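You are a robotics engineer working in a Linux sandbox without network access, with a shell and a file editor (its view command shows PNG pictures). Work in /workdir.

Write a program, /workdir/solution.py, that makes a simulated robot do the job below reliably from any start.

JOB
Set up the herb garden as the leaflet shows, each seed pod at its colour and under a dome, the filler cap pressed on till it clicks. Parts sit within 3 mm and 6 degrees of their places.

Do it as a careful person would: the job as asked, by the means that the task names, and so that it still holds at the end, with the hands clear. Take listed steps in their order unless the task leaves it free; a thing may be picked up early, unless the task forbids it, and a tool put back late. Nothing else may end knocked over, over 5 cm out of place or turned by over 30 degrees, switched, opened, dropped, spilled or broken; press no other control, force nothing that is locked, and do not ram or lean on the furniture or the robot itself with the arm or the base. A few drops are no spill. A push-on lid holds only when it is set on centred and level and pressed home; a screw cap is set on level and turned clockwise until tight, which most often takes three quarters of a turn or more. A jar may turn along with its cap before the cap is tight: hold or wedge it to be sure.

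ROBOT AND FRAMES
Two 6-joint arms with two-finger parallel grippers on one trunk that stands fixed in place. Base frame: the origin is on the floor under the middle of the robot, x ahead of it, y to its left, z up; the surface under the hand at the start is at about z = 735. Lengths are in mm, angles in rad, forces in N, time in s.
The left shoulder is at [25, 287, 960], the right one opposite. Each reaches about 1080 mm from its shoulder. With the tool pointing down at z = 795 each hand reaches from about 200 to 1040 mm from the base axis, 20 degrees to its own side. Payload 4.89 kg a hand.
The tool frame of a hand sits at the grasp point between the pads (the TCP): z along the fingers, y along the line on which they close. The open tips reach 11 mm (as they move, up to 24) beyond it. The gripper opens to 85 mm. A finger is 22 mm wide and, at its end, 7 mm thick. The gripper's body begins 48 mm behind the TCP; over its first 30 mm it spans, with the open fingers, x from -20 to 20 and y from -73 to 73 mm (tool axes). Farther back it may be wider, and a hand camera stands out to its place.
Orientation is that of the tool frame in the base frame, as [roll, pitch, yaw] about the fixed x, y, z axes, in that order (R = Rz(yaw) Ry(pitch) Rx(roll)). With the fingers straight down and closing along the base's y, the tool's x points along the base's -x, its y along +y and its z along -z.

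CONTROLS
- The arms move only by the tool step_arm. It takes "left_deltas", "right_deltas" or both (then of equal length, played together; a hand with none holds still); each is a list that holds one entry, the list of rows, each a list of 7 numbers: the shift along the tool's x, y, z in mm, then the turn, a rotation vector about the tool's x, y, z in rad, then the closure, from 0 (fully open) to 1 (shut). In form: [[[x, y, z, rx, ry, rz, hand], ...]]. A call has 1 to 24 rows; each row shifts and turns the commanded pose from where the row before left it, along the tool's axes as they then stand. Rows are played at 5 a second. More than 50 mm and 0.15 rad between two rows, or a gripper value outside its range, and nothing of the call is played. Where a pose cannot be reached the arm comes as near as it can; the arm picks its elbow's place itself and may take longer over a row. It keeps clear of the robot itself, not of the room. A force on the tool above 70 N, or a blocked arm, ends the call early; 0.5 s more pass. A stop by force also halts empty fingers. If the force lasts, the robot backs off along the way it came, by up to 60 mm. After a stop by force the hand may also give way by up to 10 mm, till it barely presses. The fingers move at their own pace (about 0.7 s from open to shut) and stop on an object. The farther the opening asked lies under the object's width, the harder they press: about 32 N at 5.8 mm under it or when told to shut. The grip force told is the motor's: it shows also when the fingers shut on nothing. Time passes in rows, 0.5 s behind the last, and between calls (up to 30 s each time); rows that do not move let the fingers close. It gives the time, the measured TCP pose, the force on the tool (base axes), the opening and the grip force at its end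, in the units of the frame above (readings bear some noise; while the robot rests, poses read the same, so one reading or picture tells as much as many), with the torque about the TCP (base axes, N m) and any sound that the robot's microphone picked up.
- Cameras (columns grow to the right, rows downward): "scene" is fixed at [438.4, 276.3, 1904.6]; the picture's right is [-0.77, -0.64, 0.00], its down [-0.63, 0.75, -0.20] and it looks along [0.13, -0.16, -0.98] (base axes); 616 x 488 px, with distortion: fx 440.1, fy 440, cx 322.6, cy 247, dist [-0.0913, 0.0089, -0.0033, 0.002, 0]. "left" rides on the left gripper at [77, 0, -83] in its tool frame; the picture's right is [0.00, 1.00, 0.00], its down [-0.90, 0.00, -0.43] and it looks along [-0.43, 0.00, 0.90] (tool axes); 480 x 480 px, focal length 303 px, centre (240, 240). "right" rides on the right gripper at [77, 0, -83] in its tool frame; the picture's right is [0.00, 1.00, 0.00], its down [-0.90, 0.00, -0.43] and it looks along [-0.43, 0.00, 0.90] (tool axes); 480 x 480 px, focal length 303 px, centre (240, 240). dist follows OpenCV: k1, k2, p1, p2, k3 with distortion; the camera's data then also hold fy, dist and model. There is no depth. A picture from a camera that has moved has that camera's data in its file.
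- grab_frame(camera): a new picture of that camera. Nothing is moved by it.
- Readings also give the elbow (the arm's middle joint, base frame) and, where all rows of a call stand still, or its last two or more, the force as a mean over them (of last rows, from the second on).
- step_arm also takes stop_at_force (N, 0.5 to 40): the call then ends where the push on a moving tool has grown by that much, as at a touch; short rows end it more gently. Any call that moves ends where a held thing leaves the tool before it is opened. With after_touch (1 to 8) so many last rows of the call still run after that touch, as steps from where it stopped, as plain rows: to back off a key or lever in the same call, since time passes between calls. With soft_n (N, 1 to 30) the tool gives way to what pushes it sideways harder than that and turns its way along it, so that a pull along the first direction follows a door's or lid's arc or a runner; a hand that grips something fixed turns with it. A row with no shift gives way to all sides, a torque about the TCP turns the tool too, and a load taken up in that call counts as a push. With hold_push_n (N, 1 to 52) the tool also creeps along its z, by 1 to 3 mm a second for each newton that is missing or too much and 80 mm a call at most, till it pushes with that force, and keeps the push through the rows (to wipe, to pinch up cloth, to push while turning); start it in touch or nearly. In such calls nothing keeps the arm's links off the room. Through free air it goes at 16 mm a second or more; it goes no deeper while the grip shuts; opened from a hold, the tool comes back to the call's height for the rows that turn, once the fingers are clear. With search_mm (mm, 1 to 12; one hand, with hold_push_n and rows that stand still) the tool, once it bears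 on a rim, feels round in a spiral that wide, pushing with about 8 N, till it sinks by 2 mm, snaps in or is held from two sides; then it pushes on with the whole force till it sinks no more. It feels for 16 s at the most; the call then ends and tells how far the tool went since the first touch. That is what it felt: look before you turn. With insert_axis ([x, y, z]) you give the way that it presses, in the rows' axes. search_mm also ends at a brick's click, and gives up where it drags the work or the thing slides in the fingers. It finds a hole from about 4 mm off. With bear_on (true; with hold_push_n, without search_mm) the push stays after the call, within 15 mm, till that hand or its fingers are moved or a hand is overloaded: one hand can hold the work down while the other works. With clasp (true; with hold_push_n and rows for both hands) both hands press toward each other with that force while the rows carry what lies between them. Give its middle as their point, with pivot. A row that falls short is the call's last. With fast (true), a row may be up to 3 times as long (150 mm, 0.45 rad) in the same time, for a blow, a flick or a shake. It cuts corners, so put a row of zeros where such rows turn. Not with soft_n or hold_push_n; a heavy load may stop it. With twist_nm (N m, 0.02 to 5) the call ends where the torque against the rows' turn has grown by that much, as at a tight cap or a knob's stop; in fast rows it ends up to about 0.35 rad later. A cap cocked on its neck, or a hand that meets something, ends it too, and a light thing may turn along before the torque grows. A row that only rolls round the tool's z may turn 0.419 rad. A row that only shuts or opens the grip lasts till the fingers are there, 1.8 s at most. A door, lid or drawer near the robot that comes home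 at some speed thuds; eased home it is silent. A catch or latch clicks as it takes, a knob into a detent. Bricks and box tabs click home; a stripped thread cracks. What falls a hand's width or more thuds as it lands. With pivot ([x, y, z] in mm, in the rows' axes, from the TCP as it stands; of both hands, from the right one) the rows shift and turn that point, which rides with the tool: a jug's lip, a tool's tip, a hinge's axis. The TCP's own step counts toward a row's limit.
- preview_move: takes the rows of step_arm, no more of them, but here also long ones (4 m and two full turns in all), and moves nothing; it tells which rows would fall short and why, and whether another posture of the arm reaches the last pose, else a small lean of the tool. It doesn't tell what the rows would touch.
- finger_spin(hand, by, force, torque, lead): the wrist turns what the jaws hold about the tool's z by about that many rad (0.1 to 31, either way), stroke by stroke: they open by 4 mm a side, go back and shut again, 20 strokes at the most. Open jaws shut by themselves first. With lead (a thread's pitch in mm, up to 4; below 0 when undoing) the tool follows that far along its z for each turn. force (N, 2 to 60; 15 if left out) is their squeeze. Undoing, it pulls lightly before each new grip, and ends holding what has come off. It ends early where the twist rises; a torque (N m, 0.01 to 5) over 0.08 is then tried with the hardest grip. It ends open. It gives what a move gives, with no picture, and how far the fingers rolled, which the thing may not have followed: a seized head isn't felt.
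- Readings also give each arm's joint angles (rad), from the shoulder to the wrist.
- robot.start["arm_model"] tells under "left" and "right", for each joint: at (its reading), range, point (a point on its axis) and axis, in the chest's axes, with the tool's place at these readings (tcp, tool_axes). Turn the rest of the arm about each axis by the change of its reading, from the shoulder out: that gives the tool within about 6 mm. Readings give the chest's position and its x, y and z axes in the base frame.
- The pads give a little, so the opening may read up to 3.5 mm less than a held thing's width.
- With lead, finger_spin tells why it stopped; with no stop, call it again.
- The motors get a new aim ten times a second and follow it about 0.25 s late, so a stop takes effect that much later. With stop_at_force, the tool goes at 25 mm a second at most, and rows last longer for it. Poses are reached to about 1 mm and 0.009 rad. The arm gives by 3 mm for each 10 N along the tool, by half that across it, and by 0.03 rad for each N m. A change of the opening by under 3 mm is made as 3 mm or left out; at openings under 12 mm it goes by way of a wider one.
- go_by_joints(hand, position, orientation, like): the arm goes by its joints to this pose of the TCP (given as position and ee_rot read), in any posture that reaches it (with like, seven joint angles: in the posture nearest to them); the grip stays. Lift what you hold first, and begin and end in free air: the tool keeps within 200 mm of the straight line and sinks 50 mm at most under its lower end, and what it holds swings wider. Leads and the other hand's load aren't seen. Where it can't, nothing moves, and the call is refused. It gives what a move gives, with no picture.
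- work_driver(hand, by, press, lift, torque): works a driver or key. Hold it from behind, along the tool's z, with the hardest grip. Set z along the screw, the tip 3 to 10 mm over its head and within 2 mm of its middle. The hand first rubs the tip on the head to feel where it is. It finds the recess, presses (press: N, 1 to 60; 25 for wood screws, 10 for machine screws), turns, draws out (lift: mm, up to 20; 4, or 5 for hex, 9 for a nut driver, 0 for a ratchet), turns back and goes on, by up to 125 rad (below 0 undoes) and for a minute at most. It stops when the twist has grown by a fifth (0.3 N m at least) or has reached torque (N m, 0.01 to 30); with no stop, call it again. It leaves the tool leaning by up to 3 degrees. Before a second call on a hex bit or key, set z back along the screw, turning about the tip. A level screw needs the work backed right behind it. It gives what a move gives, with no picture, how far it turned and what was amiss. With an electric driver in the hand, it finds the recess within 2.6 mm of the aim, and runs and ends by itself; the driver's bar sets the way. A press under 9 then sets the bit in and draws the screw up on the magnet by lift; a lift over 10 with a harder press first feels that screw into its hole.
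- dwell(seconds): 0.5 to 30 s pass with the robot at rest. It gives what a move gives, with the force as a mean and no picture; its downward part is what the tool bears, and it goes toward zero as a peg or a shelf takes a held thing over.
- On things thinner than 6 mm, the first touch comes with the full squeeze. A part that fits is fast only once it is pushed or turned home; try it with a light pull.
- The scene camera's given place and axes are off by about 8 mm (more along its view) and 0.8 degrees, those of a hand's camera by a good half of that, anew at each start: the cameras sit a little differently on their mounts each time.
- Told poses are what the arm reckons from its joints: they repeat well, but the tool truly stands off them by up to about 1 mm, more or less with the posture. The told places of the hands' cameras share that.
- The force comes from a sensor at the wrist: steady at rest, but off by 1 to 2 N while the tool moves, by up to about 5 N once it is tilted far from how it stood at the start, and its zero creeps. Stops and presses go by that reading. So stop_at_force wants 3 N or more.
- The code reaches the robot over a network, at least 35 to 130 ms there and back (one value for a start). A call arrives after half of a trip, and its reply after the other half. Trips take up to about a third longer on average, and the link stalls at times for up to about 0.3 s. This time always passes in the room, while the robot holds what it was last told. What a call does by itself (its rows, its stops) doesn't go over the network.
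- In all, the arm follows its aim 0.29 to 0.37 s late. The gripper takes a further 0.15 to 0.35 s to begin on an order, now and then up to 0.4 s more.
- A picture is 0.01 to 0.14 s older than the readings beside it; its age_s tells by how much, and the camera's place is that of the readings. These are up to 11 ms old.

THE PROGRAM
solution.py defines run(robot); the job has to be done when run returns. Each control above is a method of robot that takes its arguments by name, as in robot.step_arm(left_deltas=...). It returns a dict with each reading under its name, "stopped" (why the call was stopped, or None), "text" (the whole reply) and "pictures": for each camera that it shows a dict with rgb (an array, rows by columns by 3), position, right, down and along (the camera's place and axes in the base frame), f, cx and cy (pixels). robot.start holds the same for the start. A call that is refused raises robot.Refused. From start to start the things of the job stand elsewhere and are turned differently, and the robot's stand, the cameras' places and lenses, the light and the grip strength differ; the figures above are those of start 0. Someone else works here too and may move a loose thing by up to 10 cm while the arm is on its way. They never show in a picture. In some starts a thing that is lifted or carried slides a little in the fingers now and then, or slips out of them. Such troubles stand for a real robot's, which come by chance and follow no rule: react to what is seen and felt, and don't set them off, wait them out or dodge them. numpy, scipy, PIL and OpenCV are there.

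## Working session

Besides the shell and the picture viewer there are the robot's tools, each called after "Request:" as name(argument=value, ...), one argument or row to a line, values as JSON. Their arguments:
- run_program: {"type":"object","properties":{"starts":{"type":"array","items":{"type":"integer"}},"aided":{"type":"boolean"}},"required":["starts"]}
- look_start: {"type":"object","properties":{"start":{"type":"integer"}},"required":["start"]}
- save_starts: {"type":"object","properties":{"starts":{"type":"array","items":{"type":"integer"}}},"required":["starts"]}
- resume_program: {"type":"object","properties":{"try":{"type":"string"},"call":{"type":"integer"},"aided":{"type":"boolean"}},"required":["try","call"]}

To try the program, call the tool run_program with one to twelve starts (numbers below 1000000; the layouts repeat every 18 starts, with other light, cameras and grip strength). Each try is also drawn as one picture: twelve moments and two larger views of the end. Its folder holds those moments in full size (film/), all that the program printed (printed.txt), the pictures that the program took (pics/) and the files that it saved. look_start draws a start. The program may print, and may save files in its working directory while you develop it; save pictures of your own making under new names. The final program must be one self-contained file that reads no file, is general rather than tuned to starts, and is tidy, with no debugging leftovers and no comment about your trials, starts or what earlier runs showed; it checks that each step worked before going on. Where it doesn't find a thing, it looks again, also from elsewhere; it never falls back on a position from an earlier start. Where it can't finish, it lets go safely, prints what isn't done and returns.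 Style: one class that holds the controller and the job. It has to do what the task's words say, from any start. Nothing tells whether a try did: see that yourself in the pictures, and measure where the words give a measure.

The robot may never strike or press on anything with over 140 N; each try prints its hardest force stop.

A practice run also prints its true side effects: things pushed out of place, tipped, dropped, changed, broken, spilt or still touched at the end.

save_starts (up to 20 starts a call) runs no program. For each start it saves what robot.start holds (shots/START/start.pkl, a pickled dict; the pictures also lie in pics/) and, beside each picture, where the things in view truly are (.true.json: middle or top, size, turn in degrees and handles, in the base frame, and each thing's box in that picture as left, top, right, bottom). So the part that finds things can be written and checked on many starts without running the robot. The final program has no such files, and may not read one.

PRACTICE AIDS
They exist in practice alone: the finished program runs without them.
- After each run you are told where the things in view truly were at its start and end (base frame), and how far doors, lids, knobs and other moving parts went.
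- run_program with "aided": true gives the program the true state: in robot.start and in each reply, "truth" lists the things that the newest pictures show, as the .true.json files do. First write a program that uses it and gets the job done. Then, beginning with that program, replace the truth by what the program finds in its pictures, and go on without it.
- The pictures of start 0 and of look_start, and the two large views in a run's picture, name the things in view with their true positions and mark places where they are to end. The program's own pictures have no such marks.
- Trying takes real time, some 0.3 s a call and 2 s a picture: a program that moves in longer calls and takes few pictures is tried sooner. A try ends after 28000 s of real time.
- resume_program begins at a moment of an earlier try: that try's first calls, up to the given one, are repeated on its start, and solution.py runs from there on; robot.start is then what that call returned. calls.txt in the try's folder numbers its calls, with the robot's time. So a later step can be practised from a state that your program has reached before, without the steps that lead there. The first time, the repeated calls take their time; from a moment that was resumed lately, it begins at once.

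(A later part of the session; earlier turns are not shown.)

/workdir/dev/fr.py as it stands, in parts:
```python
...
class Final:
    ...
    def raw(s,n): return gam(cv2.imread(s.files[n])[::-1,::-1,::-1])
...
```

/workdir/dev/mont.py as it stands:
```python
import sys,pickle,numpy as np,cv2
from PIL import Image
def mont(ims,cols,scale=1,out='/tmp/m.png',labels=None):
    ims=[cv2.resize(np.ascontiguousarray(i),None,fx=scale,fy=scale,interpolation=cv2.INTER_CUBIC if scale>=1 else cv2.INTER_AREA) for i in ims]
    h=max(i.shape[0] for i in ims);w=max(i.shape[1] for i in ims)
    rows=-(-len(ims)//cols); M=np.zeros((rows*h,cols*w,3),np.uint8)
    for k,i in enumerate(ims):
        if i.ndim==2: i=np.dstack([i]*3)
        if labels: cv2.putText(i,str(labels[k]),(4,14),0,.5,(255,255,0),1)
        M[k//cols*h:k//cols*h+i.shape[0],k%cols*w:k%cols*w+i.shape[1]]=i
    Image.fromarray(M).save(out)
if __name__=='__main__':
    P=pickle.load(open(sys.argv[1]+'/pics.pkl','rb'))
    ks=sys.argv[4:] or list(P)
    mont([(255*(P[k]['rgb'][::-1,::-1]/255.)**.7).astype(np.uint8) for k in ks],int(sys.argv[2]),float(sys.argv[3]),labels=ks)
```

View /tmp/m.png

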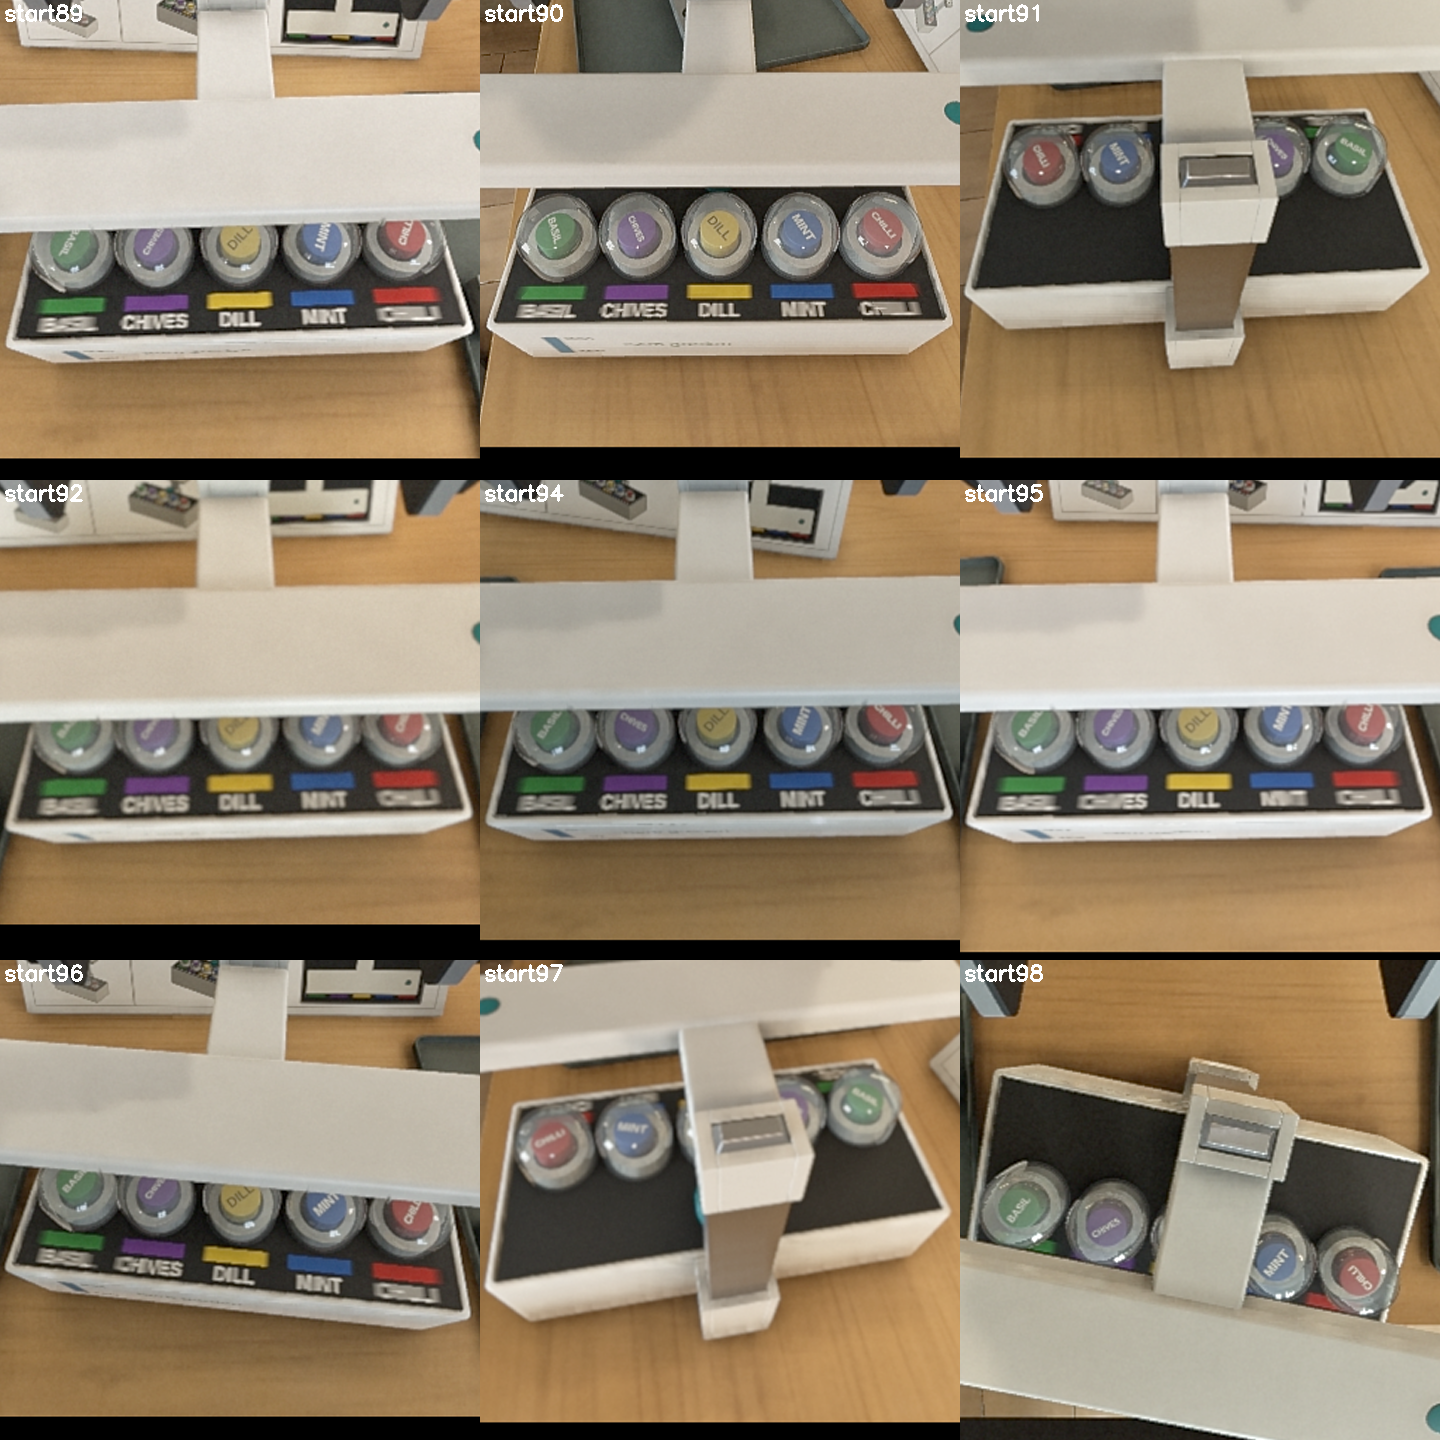

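```bash
cd /workdir/dev; cat src/70_handle.py
```

```text
    # ------------------------------------------------------------ handling

    def confirm(self, thing, view):
        """Updates where a thing is from a close view; tells whether it is still about where it was."""
        kind, others, near = thing.kind, self.opaque(thing), np.arange(-8, 8.1, 0.8)
        pose = fit(kind, likeliest(kind, [thing.pose], grid(near, near, [0]), [view], 0.008), [view], others, SLIDING,
                   (3, 2, 1.5))
        there = match(kind, pose, [view], others)[0] > 0.75 * kind.proof
        note_fit(self, 'confirm', thing, pose, view)  #D
        if there:
            thing.pose = pose
        return there

    def check_hold(self, thing, views):
        """Updates how a held thing sits in the hand, if it looks different; gives how far it has moved."""
        looks, others, tool = thing.kind if len(views) > 1 else thing.looks, self.opaque(thing), views[0].tool
        before = tool @ thing.in_hand
        now = slid(looks, before, views, others)
        score = match(looks, now, views, others)[0]
        gain = score - match(looks, before, views, others)[0]
        moved = norm(apply(now, looks.points) - apply(before, looks.points), axis=1).max()
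        note_hold(self, thing, before, now, gain, moved, views[0], score)  #D
        refined = looks is thing.kind and gain > 0 and moved < 3 * len(views)
        changed = refined or gain > np.clip(0.4 * score, 0.12, 0.2) / len(views) and moved > 1.5
        thing.pose = now if changed else before
        thing.in_hand = inv(tool) @ thing.pose
        for view in views: note_fit(self, 'held', thing, thing.pose, view)  #D
        return moved * changed

    def let_go(self, hand, stop):
        """Opens the fingers as far as there is room and takes them clear."""
        self.held = None
        self.set_fingers(hand, stop.opening)
        self.move(hand, frame(stop.away) @ self.aim[hand], stride=15)

    def holds_as_planned(self, move, tool):
        """Whether the fingers, sent to this tool pose, have the thing as the grasp wants it, by feel and by sight."""
        hand, thing, kind = move.hand, move.thing, move.thing.kind
        if not self.gripping(hand) or self.width(hand) > move.grasp.width + 2.5:
            return False
        view, others = self.snap(hand), self.opaque(thing)
        thing.in_hand = frame(apply(inv(view.tool), tool[:3, 3]) * (1, 0, 1)) @ inv(move.grasp.pose)
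        # Unless the view shows much of a large part, the grasp places it better, and only later changes count.
        well_seen = kind.large and match(kind, view.tool @ thing.in_hand, [view], others)[1] > 55
        thing.looks = kind if well_seen else as_seen(kind, view.tool @ thing.in_hand, view, others)
        moved = self.check_hold(thing, [view])
        score, count = match(thing.looks, thing.pose, [view], others)
        return moved < 8 and (count < 25 or score > 0.9 * kind.proof)

    def pick_up(self, move):
        hand, thing, grasp = move.hand, move.thing, move.grasp
        name, planned = thing.kind.name, thing.pose
        self.take_turn(hand)
        self.opening[hand] = move.pick.opening
        self.travel(hand, frame(move.pick.away) @ thing.pose @ grasp.pose)
        if not self.confirm(thing, self.snap(hand)) or spacing(planned, thing.pose) > 4:
            self.lose(thing)
            raise Mishap(f'the {name} is not where it was')
        tool = thing.pose @ grasp.pose
        arrived = self.move(hand, frame(0.8 * move.pick.away) @ tool, tool, stride=5, stop_at_force=5)
        if arrived:
            self.set_fingers(hand, grasp.width - thing.kind.squeeze)
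        log('   grip', arrived, self.width(hand), self.reading[hand + '_grasp_force'], self.force(hand))  #D
        if not (arrived and self.holds_as_planned(move, tool)):
            self.let_go(hand, move.pick)
            self.lose(thing)
            raise Mishap(f'the fingers did not get hold of the {name}')
        self.held, thing.misses, move.origin = move, 0, frame(move.aside) @ self.aim[hand]
        self.move(hand, move.origin, raised(move.origin, 30), stride=10)

    def put_back(self, move):
        """Sets the held thing down where it was picked up."""
        self.take_turn(move.hand)
        self.travel(move.hand, raised(move.origin, 45))
        if self.lower(move.hand, move.origin[2, 3]) == np.inf:
            raise Mishap(f'the {move.thing.kind.name} could not be put back')
        self.let_go(move.hand, move.pick)
        self.lose(move.thing)

    def lower(self, hand, level, entry=0, spiral=0):
        """Lowers a held thing by touch; gives how far above a level the tool stopped, infinite if it met nothing.

        A part that has to go entry mm into its seat is pushed on for as long as that helps.
        If it stays on the rim, it is moved round in a spiral that many mm wide.
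        """
        short, searched = np.inf, False
        for force in (4, 8, 8, 8, 8, 8, 8):
            start = self.aim[hand]
            if self.move(hand, raised(start, level - 16 - start[2, 3]), stride=2.5, stop_at_force=force):
                return np.inf
            gained, short = short - (self.aim[hand][2, 3] - level), self.aim[hand][2, 3] - level
            log('   touch', round(short, 1), (self.aim[hand] - start)[:2, 3].round(1), self.force(hand), self.width(hand), self.reading[hand + '_grasp_force'])  #D
            if short < 2.5 or not entry or gained < 1.5 and (searched or short < entry / 2):
                break
            if gained < 1.5:
                down = (-start[2, :3]).tolist()
                self.play(hand, np.zeros((3, 6)), hold_push_n=10, search_mm=spiral, insert_axis=down)
                log('   search', self.force(hand), (self.reading['stopped'] or '')[28:50], self.reading.get(f'the {hand} tool went since the first touch'))  #D
                self.aim[hand], self.inspected = self.measured(hand), None
                short, searched = np.inf, True
        return short

    def watch(self, holder, target):
        """Brings the free hand's camera to where it sees a target from the side; tells whether there is room."""
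        tool = side_viewpoint(holder, self.aim[holder], target, self.table + 255, self.room())
        if tool is not None:
            self.opening[OTHER[holder]] = WIDE_OPEN
            self.travel(OTHER[holder], tool)
        return tool is not None

    def set_down(self, move):
        """Brings the held thing to its seat or to a free spot, aiming by the camera and lowering by touch."""
        hand, thing, step = move.hand, move.thing, move.step
        name, entry, goal = thing.kind.name, thing.kind.entry if step else 4, move.goal
        spin = inv(self.seat(step)) @ goal if step else None
        self.take_turn(hand)
        self.travel(hand, raised(goal @ inv(thing.in_hand), entry + 16))
        watched = step and thing.kind is POST and self.watch(hand, thing.pose[:3, 3])
        for _ in range(3):
            views = [self.snap(hand), *([self.side_view(hand)] if watched else [])]
            if self.check_hold(thing, views) > 12:
                return
            if step and not self.register(views[:1], 0):
                raise Mishap('the tank is not where it was')
            goal = self.seat(step) @ spin if step else goal
            tool = goal @ inv(thing.pose) @ self.aim[hand]
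            log('   aim', (goal[:3, 3] - thing.pose[:3, 3]) @ tool[:3, :3], self.width(hand))  #D
            aimed = norm((goal - thing.pose)[:2, 3]) < 0.7
            self.move(hand, raised(tool, entry + 7), stride=10)
            if aimed or not step:
                break
        self.heard, level = '', tool[2, 3] + CAP_STROKE * (thing.kind is CAP)
        if self.lower(hand, level, entry if step else 0, thing.kind.spiral) > (thing.kind.drop if step else 8):
            thing.misses += 1
            self.move(hand, raised(tool, entry + 20), stride=5)
            raise Mishap(f'the {name} did not go down into its place')
        if step and thing.kind is DECK:
            self.draw_back(hand)
        if step and thing.kind is HOOD:
            self.square_up(hand, step.base)
        self.let_go(hand, move.place)
        thing.pose, thing.misses = goal, 0
        if step:
            self.finish(hand, step, thing)
            if not self.sits(step, [self.snap(hand)]):
                self.inspected = None
        else:
            self.lose(thing)

    def draw_back(self, hand):
        """Squares the held deck on the tank's back wall, so that its front edge cannot stay on the rim."""
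        tool = self.aim[hand]
        for shift in (2.2, 1.2):
            self.move(hand, frame(shift * self.tank.pose[:3, 1]) @ tool, stride=1)

    def square_up(self, hand, post):
        """Turns the held hood square to the tank; the post under it has some play in its socket."""
        angle = np.radians(yaw_of(inv(self.held.thing.pose) @ self.tank.pose))
        log('   square', np.degrees(angle))  #D
        self.move(hand, nudged(self.aim[hand], np.r_[0, 0, 0, angle * UP], self.held.thing.pose[:3, 3]))
        post.part.pose = self.seat(post)

    def finish(self, hand, step, thing):
        """Counts a step as done with this part; the cap has to click first."""
        thing.pose = self.seat(step)
        if thing.kind is CAP and 'snap' not in self.heard:
            self.press_home(hand, thing)
            if 'snap' not in self.heard:
                thing.misses += 1
                self.lose(thing)
                raise Mishap('the filler cap did not click')
        step.part = thing

    def press_home(self, hand, cap):
        """Presses the cap with the shut fingertips, a little harder each time, till it clicks."""
        touching = apply(cap.pose, UP * (CAP.size[2] + CAP_STROKE + tip_reach(0)))
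        tool = min((tool_down(touching, yaw) for yaw in ALL_ROUND), key=lambda tool: strain(hand, tool))
        self.take_turn(hand)
        self.set_fingers(hand, 0)
        self.travel(hand, raised(tool, 25))
        note_fit(self, 'cap', cap, fit(CAP, raised(cap.pose, CAP_STROKE), [view := self.snap(hand)], self.opaque(cap), ANY_WAY[:, 2:3]), view)  #D
        for depth in np.arange(0, 32, 2.5):
            if 'snap' in self.heard or self.force(hand)[2] > 55 or not self.move(hand, raised(tool, -depth), stride=3):
                break
            log('   press', depth, round(self.measured(hand)[2, 3] - tool[2, 3], 1), self.force(hand), self.heard)  #D
        self.move(hand, raised(tool, 55), stride=10)
        self.set_fingers(hand, WIDE_OPEN)

    # ------------------------------------------------------------ the job

    def check_work(self, hand):
        """Inspects the garden; a part that is amiss counts as loose again, unless it is fast or under others."""
        latest = [step.kind for step in self.steps if step.part][-1:]
        uppermost = [step for step in self.steps if step.kind in (*latest, DOME) and step.kind is not CAP]
        doubtful = self.inspect(hand, THREE_SIDES, uppermost)
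        amiss = doubtful and self.inspect(hand, np.add(ALL_SIDES, (15, 0)), doubtful)
        for step in amiss:
            self.lose(step.part)
            step.part.misses, step.part = 2, None
        if amiss:
            raise Mishap(f'the {amiss[0].kind.name} does not sit right')

    def advance(self, step):
        """Does the next thing that a step needs."""
        if self.tank.last_seen is None:
            return self.survey()
        if not self.held:
            for thing in self.missing():
                needed = thing.kind is step.kind and (step.kind is POD or not self.parts_for(step))
                if needed or thing is self.tank or thing.sought_at is not step.kind:
                    thing.sought_at = step.kind
                    return self.look_for(thing, step.tries)
            for thing in self.parts_for(step):
                if thing.misses < 2 and self.in_place(step, thing.pose):
                    self.inspected = None
                    return self.finish('left', step, thing)
        move = self.next_move(step)
        note_move(move)  #D
        hand = move.hand if move.cost < np.inf else 'left'
        if self.inspected != (hand, step.kind):
            self.check_work(hand)
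            self.inspected = (hand, step.kind)
        elif move.cost == np.inf:
            if self.held:
                self.put_back(self.held)
            for thing in self.parts_for(step):
                self.lose(thing)
            raise Mishap(f'there is no way to bring the {step.kind.name} to its place')
        else:
            if not self.held:
                self.pick_up(move)
            self.set_down(move)

    def work(self):
        """Takes the steps in their order, then checks the last; gives what stopped the work, if anything did."""
        while True:
            step = next((step for step in self.steps if not step.part), None)
            counted = step or self.steps[-1]
            checkpoint(self, counted)  #D
            counted.tries += 1
            try:
                if not step:
                    return self.check_work('right')
                self.advance(step)
            except Exception as mishap:  # also where a picture shows too little to reckon with
                if not isinstance(mishap, Mishap): traceback.print_exc(); log('   CRASH')  #D
                log('   MISHAP', mishap)  #D
                if counted.tries > PATIENCE:
                    return mishap
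                if self.held:
                    self.inspected = None
            if counted.tries > 2 * PATIENCE:
                return Mishap(f'the {counted.kind.name} took too many tries')

    def withdraw(self):
        """Puts back whatever is still held, or else sets it down where it is, and takes both hands away."""
        with suppress(Mishap):
            if self.held:
                self.put_back(self.held)
        with suppress(Mishap):
            if self.held:
                hand, tool = self.held.hand, self.aim[self.held.hand]
                self.move(hand, raised(tool, self.table - tool[2, 3]), stride=5, stop_at_force=4)
                self.let_go(hand, Record(opening=self.held.pick.opening, away=120 * UP))
        for hand in HANDS:
            with suppress(Mishap):
                self.stand_aside(hand)

    def run(self):
        resume(self)  #D
        trouble = self.work()
        self.withdraw()
        if trouble:
            print(f'Stopped: {trouble}. Not done:', ', '.join(step.kind.name for step in self.steps if not step.part))
        else:
            print('The herb garden is set up.')


def run(robot):
    Gardener(robot).run()
```

```bash
cd /workdir/dev; cat src/30_vision.py
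```

```text
# ---------------------------------------------------------------- pictures
# What a fit may change: each column is a twist of the size to be expected.
ANY_WAY = np.diag([5, 5, 5, 0.1, 0.1, 0.1])
UPRIGHT = ANY_WAY[:, [0, 1, 2, 5]]
SLIDING = ANY_WAY[:, [0, 1, 5]]


def without_grain(rgb):
    grain = np.median(np.abs(rgb - cv2.GaussianBlur(rgb, (0, 0), 1.5)))
    clean = cv2.fastNlMeansDenoising((64 * rgb).astype(np.uint16), h=[140 * float(grain) + 1], templateWindowSize=5,
                                     searchWindowSize=9, normType=cv2.NORM_L1)
    return clean.astype(np.float32) / 64


def edge_maps(rgb, blur):
    """A picture's gradient tensor, the slope that counts as faint in it, and the directions of its edges."""
    rgb = cv2.GaussianBlur(rgb, (0, 0), blur)
    gx, gy = cv2.Scharr(rgb, -1, 1, 0, scale=1 / 32), cv2.Scharr(rgb, -1, 0, 1, scale=1 / 32)
    xx, xy, yy = (gx * gx).mean(2), (gx * gy).mean(2), (gy * gy).mean(2)
    faint = 1.6 * float(np.percentile(xx + yy, 35)) ** 0.5 + 0.012 * cv2.GaussianBlur(rgb.mean(2), (0, 0), 2)
    # Directions are doubled angles, so that they can be blurred and do not depend on the sign of the step.
    directions = np.dstack([xx - yy, 2 * xy]) / (xx + yy + faint ** 2)[..., None]
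    return np.dstack([xx, 2 * xy, yy]), faint, cv2.GaussianBlur(directions, (0, 0), 1.0)


def make_view(rgb, told, f, centre, fingers=NOTHING):
    """A picture with its camera and its edges. fingers are the placed solids of the hand that took it."""
    rgb = np.asarray(rgb, np.float32)
    clean = without_grain(rgb)
    tensor, faint, directions = edge_maps(clean, 0.7)
    return Record(rgb=rgb, told=told, pose=told, f=f, centre=centre, fingers=fingers,
                  tensor=tensor, faint=faint, fine=directions, coarse=edge_maps(clean, 1.8)[2])


def view_of(picture, opening):
    axes = Rotation.from_matrix(np.stack([picture['right'], picture['down'], picture['along']], 1)).as_matrix()
    told = frame(picture['position'], axes)
    return make_view(picture['rgb'], told, picture['f'], np.array([picture['cx'], picture['cy']]) - 0.5,
                     placed(hand_shape(round(opening)).fingers, told @ inv(CAMERA)))


def project(view, points):
    local = (points - view.pose[:3, 3]) @ view.pose[:3, :3]
    return view.centre + view.f * local[..., :2] / np.maximum(local[..., 2:], 1.0)


def rays(view, pixels, pose=None):
    axes = (view.pose if pose is None else pose)[:3, :3]
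    flat = (pixels - view.centre) / view.f
    return unit(flat @ axes[:, :2].T + axes[:, 2])


def in_picture(view, pixels, margin=4):
    return ((pixels > margin) & (pixels < np.array(view.rgb.shape[1::-1]) - 1 - margin)).all(-1)


def sample(image, pixels):
    """Interpolated values of an image at an array of pixel positions; zero outside it."""
    flat = pixels.reshape(-1, 2).astype(np.float32)
    padded = np.vstack([flat, np.zeros((1024 - len(flat) % 1024, 2), np.float32)]).reshape(-1, 1024, 2)
    values = cv2.remap(image, padded, None, cv2.INTER_LINEAR)
    return values.reshape(-1, *image.shape[2:])[:len(flat)].reshape(*pixels.shape[:-1], *image.shape[2:])


def image_normals(view, points, tangents):
    along = unit(project(view, points + tangents) - project(view, points))
    return np.stack([-along[..., 1], along[..., 0]], -1)


def visible_edges(kind, pose, view, others):
    """Indices, places and normals in the picture of the edge samples that this view should show."""
    points = apply(pose, kind.edges[:, :3])
    sight = unit(apply(inv(pose), view.pose[:3, 3]) - kind.edges[:, :3])
    facing_1, facing_2 = (kind.edges[:, 3:6] * sight).sum(1), (kind.edges[:, 6:9] * sight).sum(1)
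    tangents = unit(np.cross(kind.edges[:, 3:6], kind.edges[:, 6:9]))
    crease = np.minimum(facing_1, facing_2) > kind.edges[:, 9]
    shows = ((facing_1 * facing_2 < 0) | crease) & (np.abs((tangents * sight).sum(1)) < 0.985)
    index = np.flatnonzero(shows & in_picture(view, project(view, points)))
    blockers = in_sight_line(np.vstack([placed(kind.solids, pose), view.fingers, others]), kind, pose, view)
    index = index[~hidden(blockers, points[index], view.pose[:3, 3])]
    return index, points[index], image_normals(view, points[index], tangents[index] @ pose[:3, :3].T)


def in_sight_line(solids, kind, pose, view):
    """Those of the solids that are near enough to the line of sight to hide some of a thing."""
    middle = apply(pose, kind.middle)
    way = unit(view.pose[:3, 3] - middle)
    offset = solids[:, :3] - middle
    aside = norm(offset - np.maximum(offset @ way, 0)[:, None] * way, axis=1)
    return solids[aside < norm(solids[:, 3:6], axis=1) + norm(kind.size) / 2]


def nearest_edges(view, points, normals, span):
    """Offset in pixels along each normal to the likeliest edge in the picture, and how distinct it is."""
    steps = np.arange(-np.ceil(span) - 1, np.ceil(span) + 1.1, 0.5)
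    along = normals[:, ::-1] * (1, -1)
    pixels = project(view, points)[:, None] + steps[:, None] * normals[:, None]
    tensor = sum(sample(view.tensor, pixels + shift * along[:, None]) for shift in (-1.2, 0, 1.2)) / 3
    across = (tensor * np.c_[normals[:, 0] ** 2, normals.prod(1), normals[:, 1] ** 2][:, None]).sum(-1)
    total = tensor[..., 0] + tensor[..., 2]
    distinct = (np.maximum(2 * across - total, 0) / (total + sample(view.faint, pixels) ** 2 + 1e-6))[:, 2:-2]
    slope = np.sqrt(np.maximum(across, 0))
    before, here, after = slope[:, :-4], slope[:, 2:-2], slope[:, 4:]
    distinct *= (here >= slope[:, 1:-3]) & (here > slope[:, 3:-1])
    offset = steps[2:-2] + np.clip(0.5 * (after - before) / np.maximum(2 * here - before - after, 1e-6), -0.6, 0.6)
    best = np.arange(len(points)), (distinct * np.sqrt(here) * np.exp(-(offset / span) ** 2)).argmax(1)
    return offset[best], distinct[best]


def match(kind, pose, views, others):
    """The share of a thing's expected edges that the views show, and how many edge samples they expect."""
    found = [np.zeros(0)]
    for view in views:
        _, points, normals = visible_edges(kind, pose, view, others)
        if len(points):
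            offset, distinct = nearest_edges(view, points, normals, 2)
            found.append(distinct * np.exp(-(offset / 1.5) ** 2))
    found = np.concatenate(found)
    return found.sum() / (len(found) + 3), len(found)


def fit(kind, pose, views, others, freedom, spans=(5, 3, 2, 1.5), pivot=None):
    """Refines a pose on the edges in the views. freedom's columns are the twists to expect about the pivot."""
    start, amounts = pose, np.zeros(freedom.shape[1])
    pivot = apply(pose, kind.middle) if pivot is None else pivot
    for span in spans:
        slopes, misses, weights = [], [], []
        for view in views:
            _, points, normals = visible_edges(kind, pose, view, others)
            if len(points):
                offset, distinct = nearest_edges(view, points, normals, span)
                pixels = project(view, points)
                shift = np.stack([((project(view, points + axis) - pixels) * normals).sum(1) for axis in np.eye(3)], 1)
                slopes.append(np.c_[shift, np.cross(points - pivot, shift)] @ freedom)
                misses.append(offset + slopes[-1] @ amounts)
                weights.append(distinct)
        if not slopes:
            break
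        slopes, misses, weights = np.vstack(slopes), np.concatenate(misses), np.concatenate(weights)
        for scale in (1, 0.6, 0.4, 0.4, 0.4):
            trust = weights / (1 + ((misses - slopes @ amounts) / (span * scale)) ** 2) ** 2
            amounts = np.linalg.solve(slopes.T * trust @ slopes + np.eye(len(amounts)), slopes.T @ (trust * misses))
        pose = nudged(start, freedom @ amounts, pivot)
    return pose


def best_fit(kind, starts, views, others, *how):
    """The best of the fits from these starts, and how it matches the views."""
    poses = [fit(kind, start, views, others, *how) for start in starts]
    return max(((pose, *match(kind, pose, views, others)) for pose in poses), key=lambda found: found[1])


def as_seen(kind, pose, view, others):
    """A kind with its edges moved to where a close view shows them, which allows for dents and rounded corners."""
    index, points, normals = visible_edges(kind, pose, view, others)
    edges = kind.edges.copy()
    if len(index):
        offset, distinct = nearest_edges(view, points, normals, 4)
        shifts = offset * (distinct > 0.4) * apply(inv(view.pose), points)[:, 2] / view.f
        edges[index, :3] = apply(inv(pose), points + shifts[:, None] * normals @ view.pose[:3, :2].T)
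    return with_edges(kind, edges, solids=grown(kind.solids, -1.2))


def slid(kind, pose, views, others):
    """The likeliest pose of a held thing that may have slid or turned in the fingers; the first view is its hand's."""
    axes, pads, near = views[0].tool[:3, :3], apply(views[0].tool, (0, 0, 14)), np.arange(-14, 14.1, 0.7)
    freedom = np.kron(np.eye(2), axes) * (1, 0.3, 1, 0.004, 0.02, 0.004)
    expected, found = match(kind, pose, views, others)[1] + 1, []
    for angles in np.arange(-22, 23).reshape(9, 5):
        turned = [nudged(pose, np.r_[0, 0, 0, angle * axes[:, 1]], pads) for angle in np.radians(angles)]
        start = likeliest(kind, turned, grid(near, [0], near) @ axes.T, views, 0.008)
        best = fit(kind, start, views, others, freedom, (3, 2, 1.5), pads)
        score, count = match(kind, best, views, others)
        motion = best @ inv(pose)
        change = angle_between(motion[:3, :3] @ axes[:, 2], axes[:, 2]) + norm(apply(motion, pads) - pads)
        found.append(Record(pose=best, cost=0.008 * change - score * min(count / expected, 1) ** 0.5))
    return min(found, key=cost_of).pose


def shift_scores(kind, pose, shifts, views, coarse=False):
    """For each shift of a pose, from -1 to 1, how well the pictures' edges run along the thing's."""
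    total, count = np.zeros(len(shifts)), 10
    for view in views:
        _, points, normals = visible_edges(kind, pose, view, NOTHING)
        if len(points):
            stride = len(points) // 60 + 1
            x, y, z = (np.float32(a)[:, None] + np.float32(b) for a, b in
                       zip(apply(inv(view.pose), points[::stride]).T, (shifts @ view.pose[:3, :3]).T))
            scale = np.float32(view.f) / np.maximum(z, 1)
            found = cv2.remap(view.coarse if coarse else view.fine, x * scale + np.float32(view.centre[0]),
                              y * scale + np.float32(view.centre[1]), cv2.INTER_LINEAR)
            nx, ny = np.float32(normals[::stride]).T
            total += stride * ((nx * nx - ny * ny) @ found[..., 0] + 2 * nx * ny @ found[..., 1])
            count += len(points)
    return total / count


def likeliest(kind, poses, shifts, views, reluctance=0.0):
    """The best of these poses under any of these shifts; reluctance is the cost of a mm of shift."""
    scores = np.array([shift_scores(kind, pose, shifts, views) for pose in poses]) - reluctance * norm(shifts, axis=1)
    pose, shift = np.unravel_index(scores.argmax(), scores.shape)
    return frame(shifts[shift]) @ poses[pose]


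def perched(kind, seat, views):
    """The likeliest pose of a part that is in its seat or has caught on the way in."""
    middle, aside = apply(seat, kind.middle), np.arange(-15, 16, 1.5)
    tilts = np.arctan(np.arange(-20, 21, 5) / max(kind.size.max(), 50))
    poses = [nudged(seat, np.r_[0, 0, 0, tilt, 0], middle) for tilt in grid(tilts, tilts)]
    return likeliest(kind, poses, grid(aside, aside, np.arange(0, kind.entry + 9, 2)), views_of(middle, views, 4))


def views_of(point, views, count):
    """The nearest of the views that have this point in sight."""
    showing = [view for view in views if in_picture(view, project(view, point), 15)
               and not hidden(view.fingers, point[None], view.pose[:3, 3])[0]]
    return sorted(showing, key=lambda view: norm(view.pose[:3, 3] - point))[:count]


def views_on(kind, pose, views):
    """The nearest views of a thing's middle, or of its lower end if it is tall."""
    x, y, z = apply(pose, kind.middle)
    return views_of(np.array([x, y, min(z, apply(pose, kind.points)[:, 2].min() + 40)]), views, 5)


def search(kind, rests, low, high, floor, views, count):
    """The likeliest poses of a thing that rests in one of these ways between two corners of an area."""
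    reach = max(norm(apply(rest, kind.edges[:, :3])[:, :2], axis=1).max() for rest in rests)
    step = 5 if reach > 80 else 2
    attitudes = headings(kind, rests, np.degrees(2 * step / reach))
    shifts = grid(*[step * np.arange(-15, 16)] * 2, [0])
    cells = grid(*(np.arange(a + 15 * step, b + 15 * step, 31 * step) for a, b in zip(low, high)), [floor])
    scores = np.array([[shift_scores(kind, frame(cell) @ attitude, shifts, near, step > 2) for attitude in attitudes]
                       for cell, near in ((cell, views_of(cell, views, 4)) for cell in cells)])
    places, best, poses = cells[:, None] + shifts, scores.max(1), []
    for _ in range(count):
        cell, shift = np.unravel_index(best.argmax(), best.shape)
        attitude = attitudes[scores[cell, :, shift].argmax()]
        # A large thing's outline hardly tells its front from its back.
        poses += [frame(places[cell, shift]) @ turn('z', yaw) @ attitude for yaw in ((0, 180) if step > 2 else [0])]
        best[norm(places - places[cell, shift], axis=-1) < 6 * step] = -1
    return poses


def colours(view, points):
    return sample(view.rgb, project(view, points))


def seen_colours(points, views, solids):
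    """The colours that the views show at these points, in units of each picture's mean brightness."""
    seen = [colours(view, points[~hidden(solids, points, view.pose[:3, 3])]) / view.rgb.mean()
            for view in views_of(points.mean(0), views, 4)]
    return np.vstack([np.ones((1, 3)), *seen])


def too_bright(kind, pose, views, solids):
    inside = apply(pose, 0.7 * kind.points + 0.3 * kind.middle)
    return kind.black and np.percentile(seen_colours(inside, views, solids), 70) > 0.58


def tint(points, views, solids):
    """A vector for the colour of a surface, whatever its brightness; it is zero for grey."""
    shades = np.log(seen_colours(points, views, solids) + 0.25)
    return np.median(shades - shades.mean(1, keepdims=True), axis=0)


def darkest_patch(views, low, high, floor, width=280):
    """The middle of the darkest square of this width on a level surface."""
    xs, ys = (np.arange(a - width / 2, b + width / 2, 10) for a, b in zip(low, high))
    points = grid(xs, ys, [floor])
    seen = np.array([in_picture(view, project(view, points)) & ~hidden(view.fingers, points, view.pose[:3, 3])
                     for view in views])
    shade = np.array([np.log((colours(view, points).max(1) + 5) / view.rgb.mean()) for view in views])
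    shade = np.clip((shade * seen).sum(0) / np.maximum(seen.sum(0), 1), -0.4, 0).reshape(len(xs), len(ys))
    return points[cv2.blur(shade, (width // 10,) * 2, borderType=cv2.BORDER_CONSTANT).argmin()]


def greyscale(channel):
    return (255 * (channel / 255) ** 0.7).astype(np.uint8)


def unexplained_segments(view, things):
    """The ends of the long straight edges in a view that belong to none of these things."""
    ends = np.vstack([cv2.createLineSegmentDetector().detect(greyscale(view.rgb[..., channel]))[0]
                      for channel in (0, 2)]).reshape(-1, 2, 2)
    ends = ends[norm(ends[:, 1] - ends[:, 0], axis=1) > 35]
    length, along = norm(ends[:, 1] - ends[:, 0], axis=1), unit(ends[:, 1] - ends[:, 0])
    hits = np.zeros(len(ends))
    for thing in things:
        _, points, normals = visible_edges(thing.kind, thing.pose, view, NOTHING)
        offset = project(view, points)[:, None] - ends.mean(1)
        ahead, aside = (np.abs((offset * axis).sum(2)) for axis in (along, along[:, ::-1] * (1, -1)))
        hits += ((ahead < length / 2) & (aside < 3) & (np.abs(normals @ along.T) < 0.04)).sum(0)
    return ends[hits < length / 18]


def straight_lines(views, floor, things, known, count):
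    """Straight edges above the floor and off the known solids that the views agree on, the clearest first."""
    segments = [(view, rays(view, unexplained_segments(view, things))) for view in views]
    lines = [np.zeros((0, 2, 3))]
    for (one, rays_1), (two, rays_2) in combinations(segments, 2):
        planes = np.cross(rays_2[:, 0], rays_2[:, 1])
        way = planes @ (two.pose[:3, 3] - one.pose[:3, 3]) / (rays_1 @ planes.T + 1e-12)
        ends = (one.pose[:3, 3] + way[..., None] * rays_1[:, :, None]).swapaxes(1, 2).reshape(-1, 2, 3)
        length, height = norm(ends[:, 0] - ends[:, 1], axis=1), ends[..., 2] - floor
        lines.append(ends[(length > 50) & (length < 190) & (height.min(1) > -3) & (height.max(1) < 215)
                          & (height.mean(1) > 9) & (height.min(1) < 100)])
    lines = np.vstack(lines)
    points = np.linspace(lines[:, 0], lines[:, 1], 12, axis=1)
    scores, counts = np.zeros(len(lines)), np.full(len(lines), 2.0)
    for view in views:
        pixels = project(view, points)
        nx, ny = np.moveaxis(image_normals(view, points, unit(lines[:, 1:] - lines[:, :1])), -1, 0)
        scores += (sample(view.fine, pixels) * np.stack([nx * nx - ny * ny, 2 * nx * ny], -1)).sum(-1).mean(1)
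        counts += in_picture(view, pixels).mean(1)
    points, distinct = points[np.argsort(-scores / counts)[:5000]], []
    while len(points) and len(distinct) < count:
        line, along = points[0], unit(points[0, -1] - points[0, 0])
        points = points[norm(np.cross(points[:, [0, -1]] - line[0], along), axis=2).max(1) > 6]
        if np.median(distances(known, line, 10)) > 5:
            distinct.append((line.mean(0), along))
    return distinct


def poses_along(kind, point, along, views):
    """Likely poses of a long thing that has one of its long edges on this line."""
    axes = Rotation.align_vectors([along], [UP])[0].as_matrix()
    centred = frame(-kind.middle)

    def shifted(poses, *steps):
        shifts = grid(*steps) @ axes.T
        scores = np.array([shift_scores(kind, pose @ centred, shifts, views) for pose in poses])
        return [frame(shifts[scores[i].argmax()]) @ poses[i] for i in np.argsort(-scores.max(1))]

    across = np.arange(-18, 19, 1.5)
    rolls = [frame(point, axes) @ turn('z', roll) for roll in range(0, 180, 12)]
    for rolled in shifted(rolls, across, across, [0])[:2]:
        for pose in shifted([rolled, rolled @ turn('x', 180)], (-1.5, 0, 1.5), (-1.5, 0, 1.5), np.arange(-90, 90, 1.5)):
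            yield pose @ centred
```

```bash
cd /workdir/dev; cat off.py | head -60; cat > a.py <<'E'
from fr import *
R=Final('047_start93')
ims=[]
for n in [20,21,22,27,28,29,30,31,32,33,34,35,37,45,47,50]:
    im=cv2.resize(R.raw(n),(400,400),interpolation=cv2.INTER_AREA).copy(); cv2.putText(im,str(n),(4,20),0,.7,(255,255,255),2); ims.append(im)
cv2.imwrite('/tmp/m.png',np.vstack([np.hstack(ims[i:i+4]) for i in range(0,16,4)]))
E
python a.py; cut -c1-170 ../runs/047_start93/calls.txt | sed -n 36,140p
```

```text
import os; os.environ['OMP_NUM_THREADS']='1'; os.environ['OPENBLAS_NUM_THREADS']='1'
import pickle,sys,glob,json,time
_s=''.join(open(f).read() for f in sorted(glob.glob('/workdir/dev/src/*.py'))); open('/tmp/all.py','w').write(_s); exec(compile(_s,'/tmp/all.py','exec'))
cv2.setNumThreads(1)
from mont import mont
np.set_printoptions(suppress=True,precision=2,linewidth=200)
gam=lambda im,g=.7:(255*(np.clip(im,0,255)/255.)**g).astype(np.uint8)
def at(x,y,z,yaw): return frame((x,y,z))@turn('z',yaw)
F4=np.diag([5,5,5,0,0,.1])[:,[0,1,2,5]]; F6=np.diag([5,5,5,.1,.1,.1]);F3=F4[:,[0,1,3]]
def crop(kind,pose,v,size=460,others=NOTHING,pad=20):
    _,p,n=visible_edges(kind,pose,v,others); uv=project(v,p); a=project(v,apply(pose,kind.edges[:,:3])).clip(0,480); c=(a.min(0)+a.max(0))/2; s=size/((a.max(0)-a.min(0)).max()+pad)
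    im=cv2.warpAffine(gam(v.rgb),np.array([[s,0,size/2-s*c[0]],[0,s,size/2-s*c[1]]]),(size,size),flags=cv2.INTER_CUBIC)
    for q in (uv-c)*s+size/2: cv2.circle(im,tuple(np.round(q*8).astype(int)),8,(255,0,0),-1,cv2.LINE_AA,3)
    return im[::-1,::-1].copy()
def overlay(things,v,s=2):
    im=cv2.resize(gam(v.rgb),None,fx=s,fy=s,interpolation=cv2.INTER_CUBIC)
    for i,(kind,pose) in enumerate(things):
        _,p,n=visible_edges(kind,pose,v,NOTHING)
        for q in (project(v,p)+.5)*s-.5: cv2.circle(im,tuple(np.round(q*8).astype(int)),6,[(255,0,0),(0,255,0),(255,0,255),(0,255,255)][i%4],-1,cv2.LINE_AA,3)
    return im[::-1,::-1].copy()
def load(s,cal=True):
    P=pickle.load(open(f'/workdir/runs/{"005" if s==0 else "006"}_start{s}/pics.pkl','rb'))
    W={k:view_of(c,85) for k,c in P.items() if k!='scene' and k[0]!='g'}
    for k,v in W.items(): v.hand=P[k]['hand']
    f=f'/tmp/cal{s}.pkl'
    if not os.path.exists(f): pickle.dump({h:calibrate([v for v in W.values() if v.hand==h]) for h in HANDS},open(f,'wb'))
    C=pickle.load(open(f,'rb'))
    if cal:
        for v in W.values(): v.pose=v.told@C[v.hand][0]
    tr=json.load(open(f'/workdir/shots/{s}/pics/000_scene.true.json'))['things']
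    return W,np.vstack([c[1] for c in C.values()]),tr
VERB=[0]
def log(*a):
    if VERB[0]: print(*a)
def keep_view(*a): pass
def ps(p): return f'({p[0,3]:.1f},{p[1,3]:.1f},{p[2,3]:.1f} y{yaw_of(p):.1f} t{tilt_of(p):.1f})'
36 65.8 s grab_frame
37 99.7 s step_arm
38 103.9 s step_arm
39 104.0 s grab_frame
40 108.0 s step_arm
41 108.0 s grab_frame
42 111.6 s step_arm
43 111.6 s grab_frame
44 135.7 s step_arm
45 135.8 s grab_frame
46 140.4 s step_arm
47 142.2 s step_arm
48 142.2 s grab_frame
49 144.5 s step_arm
50 150.1 s step_arm
51 150.9 s step_arm
52 151.0 s grab_frame
53 152.5 s step_arm
54 154.3 s step_arm
55 155.7 s step_arm
56 157.7 s step_arm
57 159.8 s step_arm
58 164.2 s step_arm
59 168.3 s step_arm
60 168.3 s grab_frame
61 172.1 s step_arm
62 172.1 s grab_frame
63 176.2 s step_arm
64 176.2 s grab_frame
65 178.4 s step_arm
66 178.4 s grab_frame
67 182.7 s step_arm
68 182.7 s grab_frame
69 192.4 s step_arm
70 196.7 s step_arm
71 196.7 s grab_frame
72 200.5 s step_arm
73 202.6 s step_arm
74 202.6 s grab_frame
75 204.9 s step_arm
76 207.0 s step_arm
77 208.4 s step_arm
78 210.8 s step_arm
79 213.7 s step_arm
80 213.8 s grab_frame
81 217.8 s step_arm
82 217.8 s grab_frame
83 221.8 s step_arm
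84 221.8 s grab_frame
85 224.0 s step_arm
86 224.1 s grab_frame
87 228.3 s step_arm
88 228.3 s grab_frame
89 252.8 s step_arm
90 252.8 s grab_frame
91 256.8 s step_arm
92 258.6 s step_arm
93 260.5 s step_arm
94 262.5 s step_arm
95 267.6 s step_arm
96 267.6 s grab_frame
97 271.7 s step_arm
98 271.7 s grab_frame
99 275.7 s step_arm
100 275.8 s grab_frame
101 277.9 s step_arm
102 278.0 s grab_frame
103 282.4 s step_arm
104 282.4 s grab_frame
105 313.2 s step_arm
106 313.3 s grab_frame
107 314.5 s step_arm
108 314.5 s grab_frame
109 318.1 s step_arm
110 318.1 s grab_frame
111 320.3 s step_arm
112 320.4 s grab_frame
113 324.8 s step_arm
114 324.8 s grab_frame
115 354.6 s step_arm
116 354.6 s grab_frame
117 359.0 s step_arm
118 359.1 s grab_frame
119 363.1 s step_arm
120 363.1 s grab_frame
121 365.3 s step_arm
122 365.4 s grab_frame
123 369.8 s step_arm
124 369.8 s grab_frame
125 399.5 s step_arm
126 399.6 s grab_frame
127 402.4 s step_arm
128 403.9 s step_arm
129 405.9 s step_arm
130 409.1 s step_arm
```

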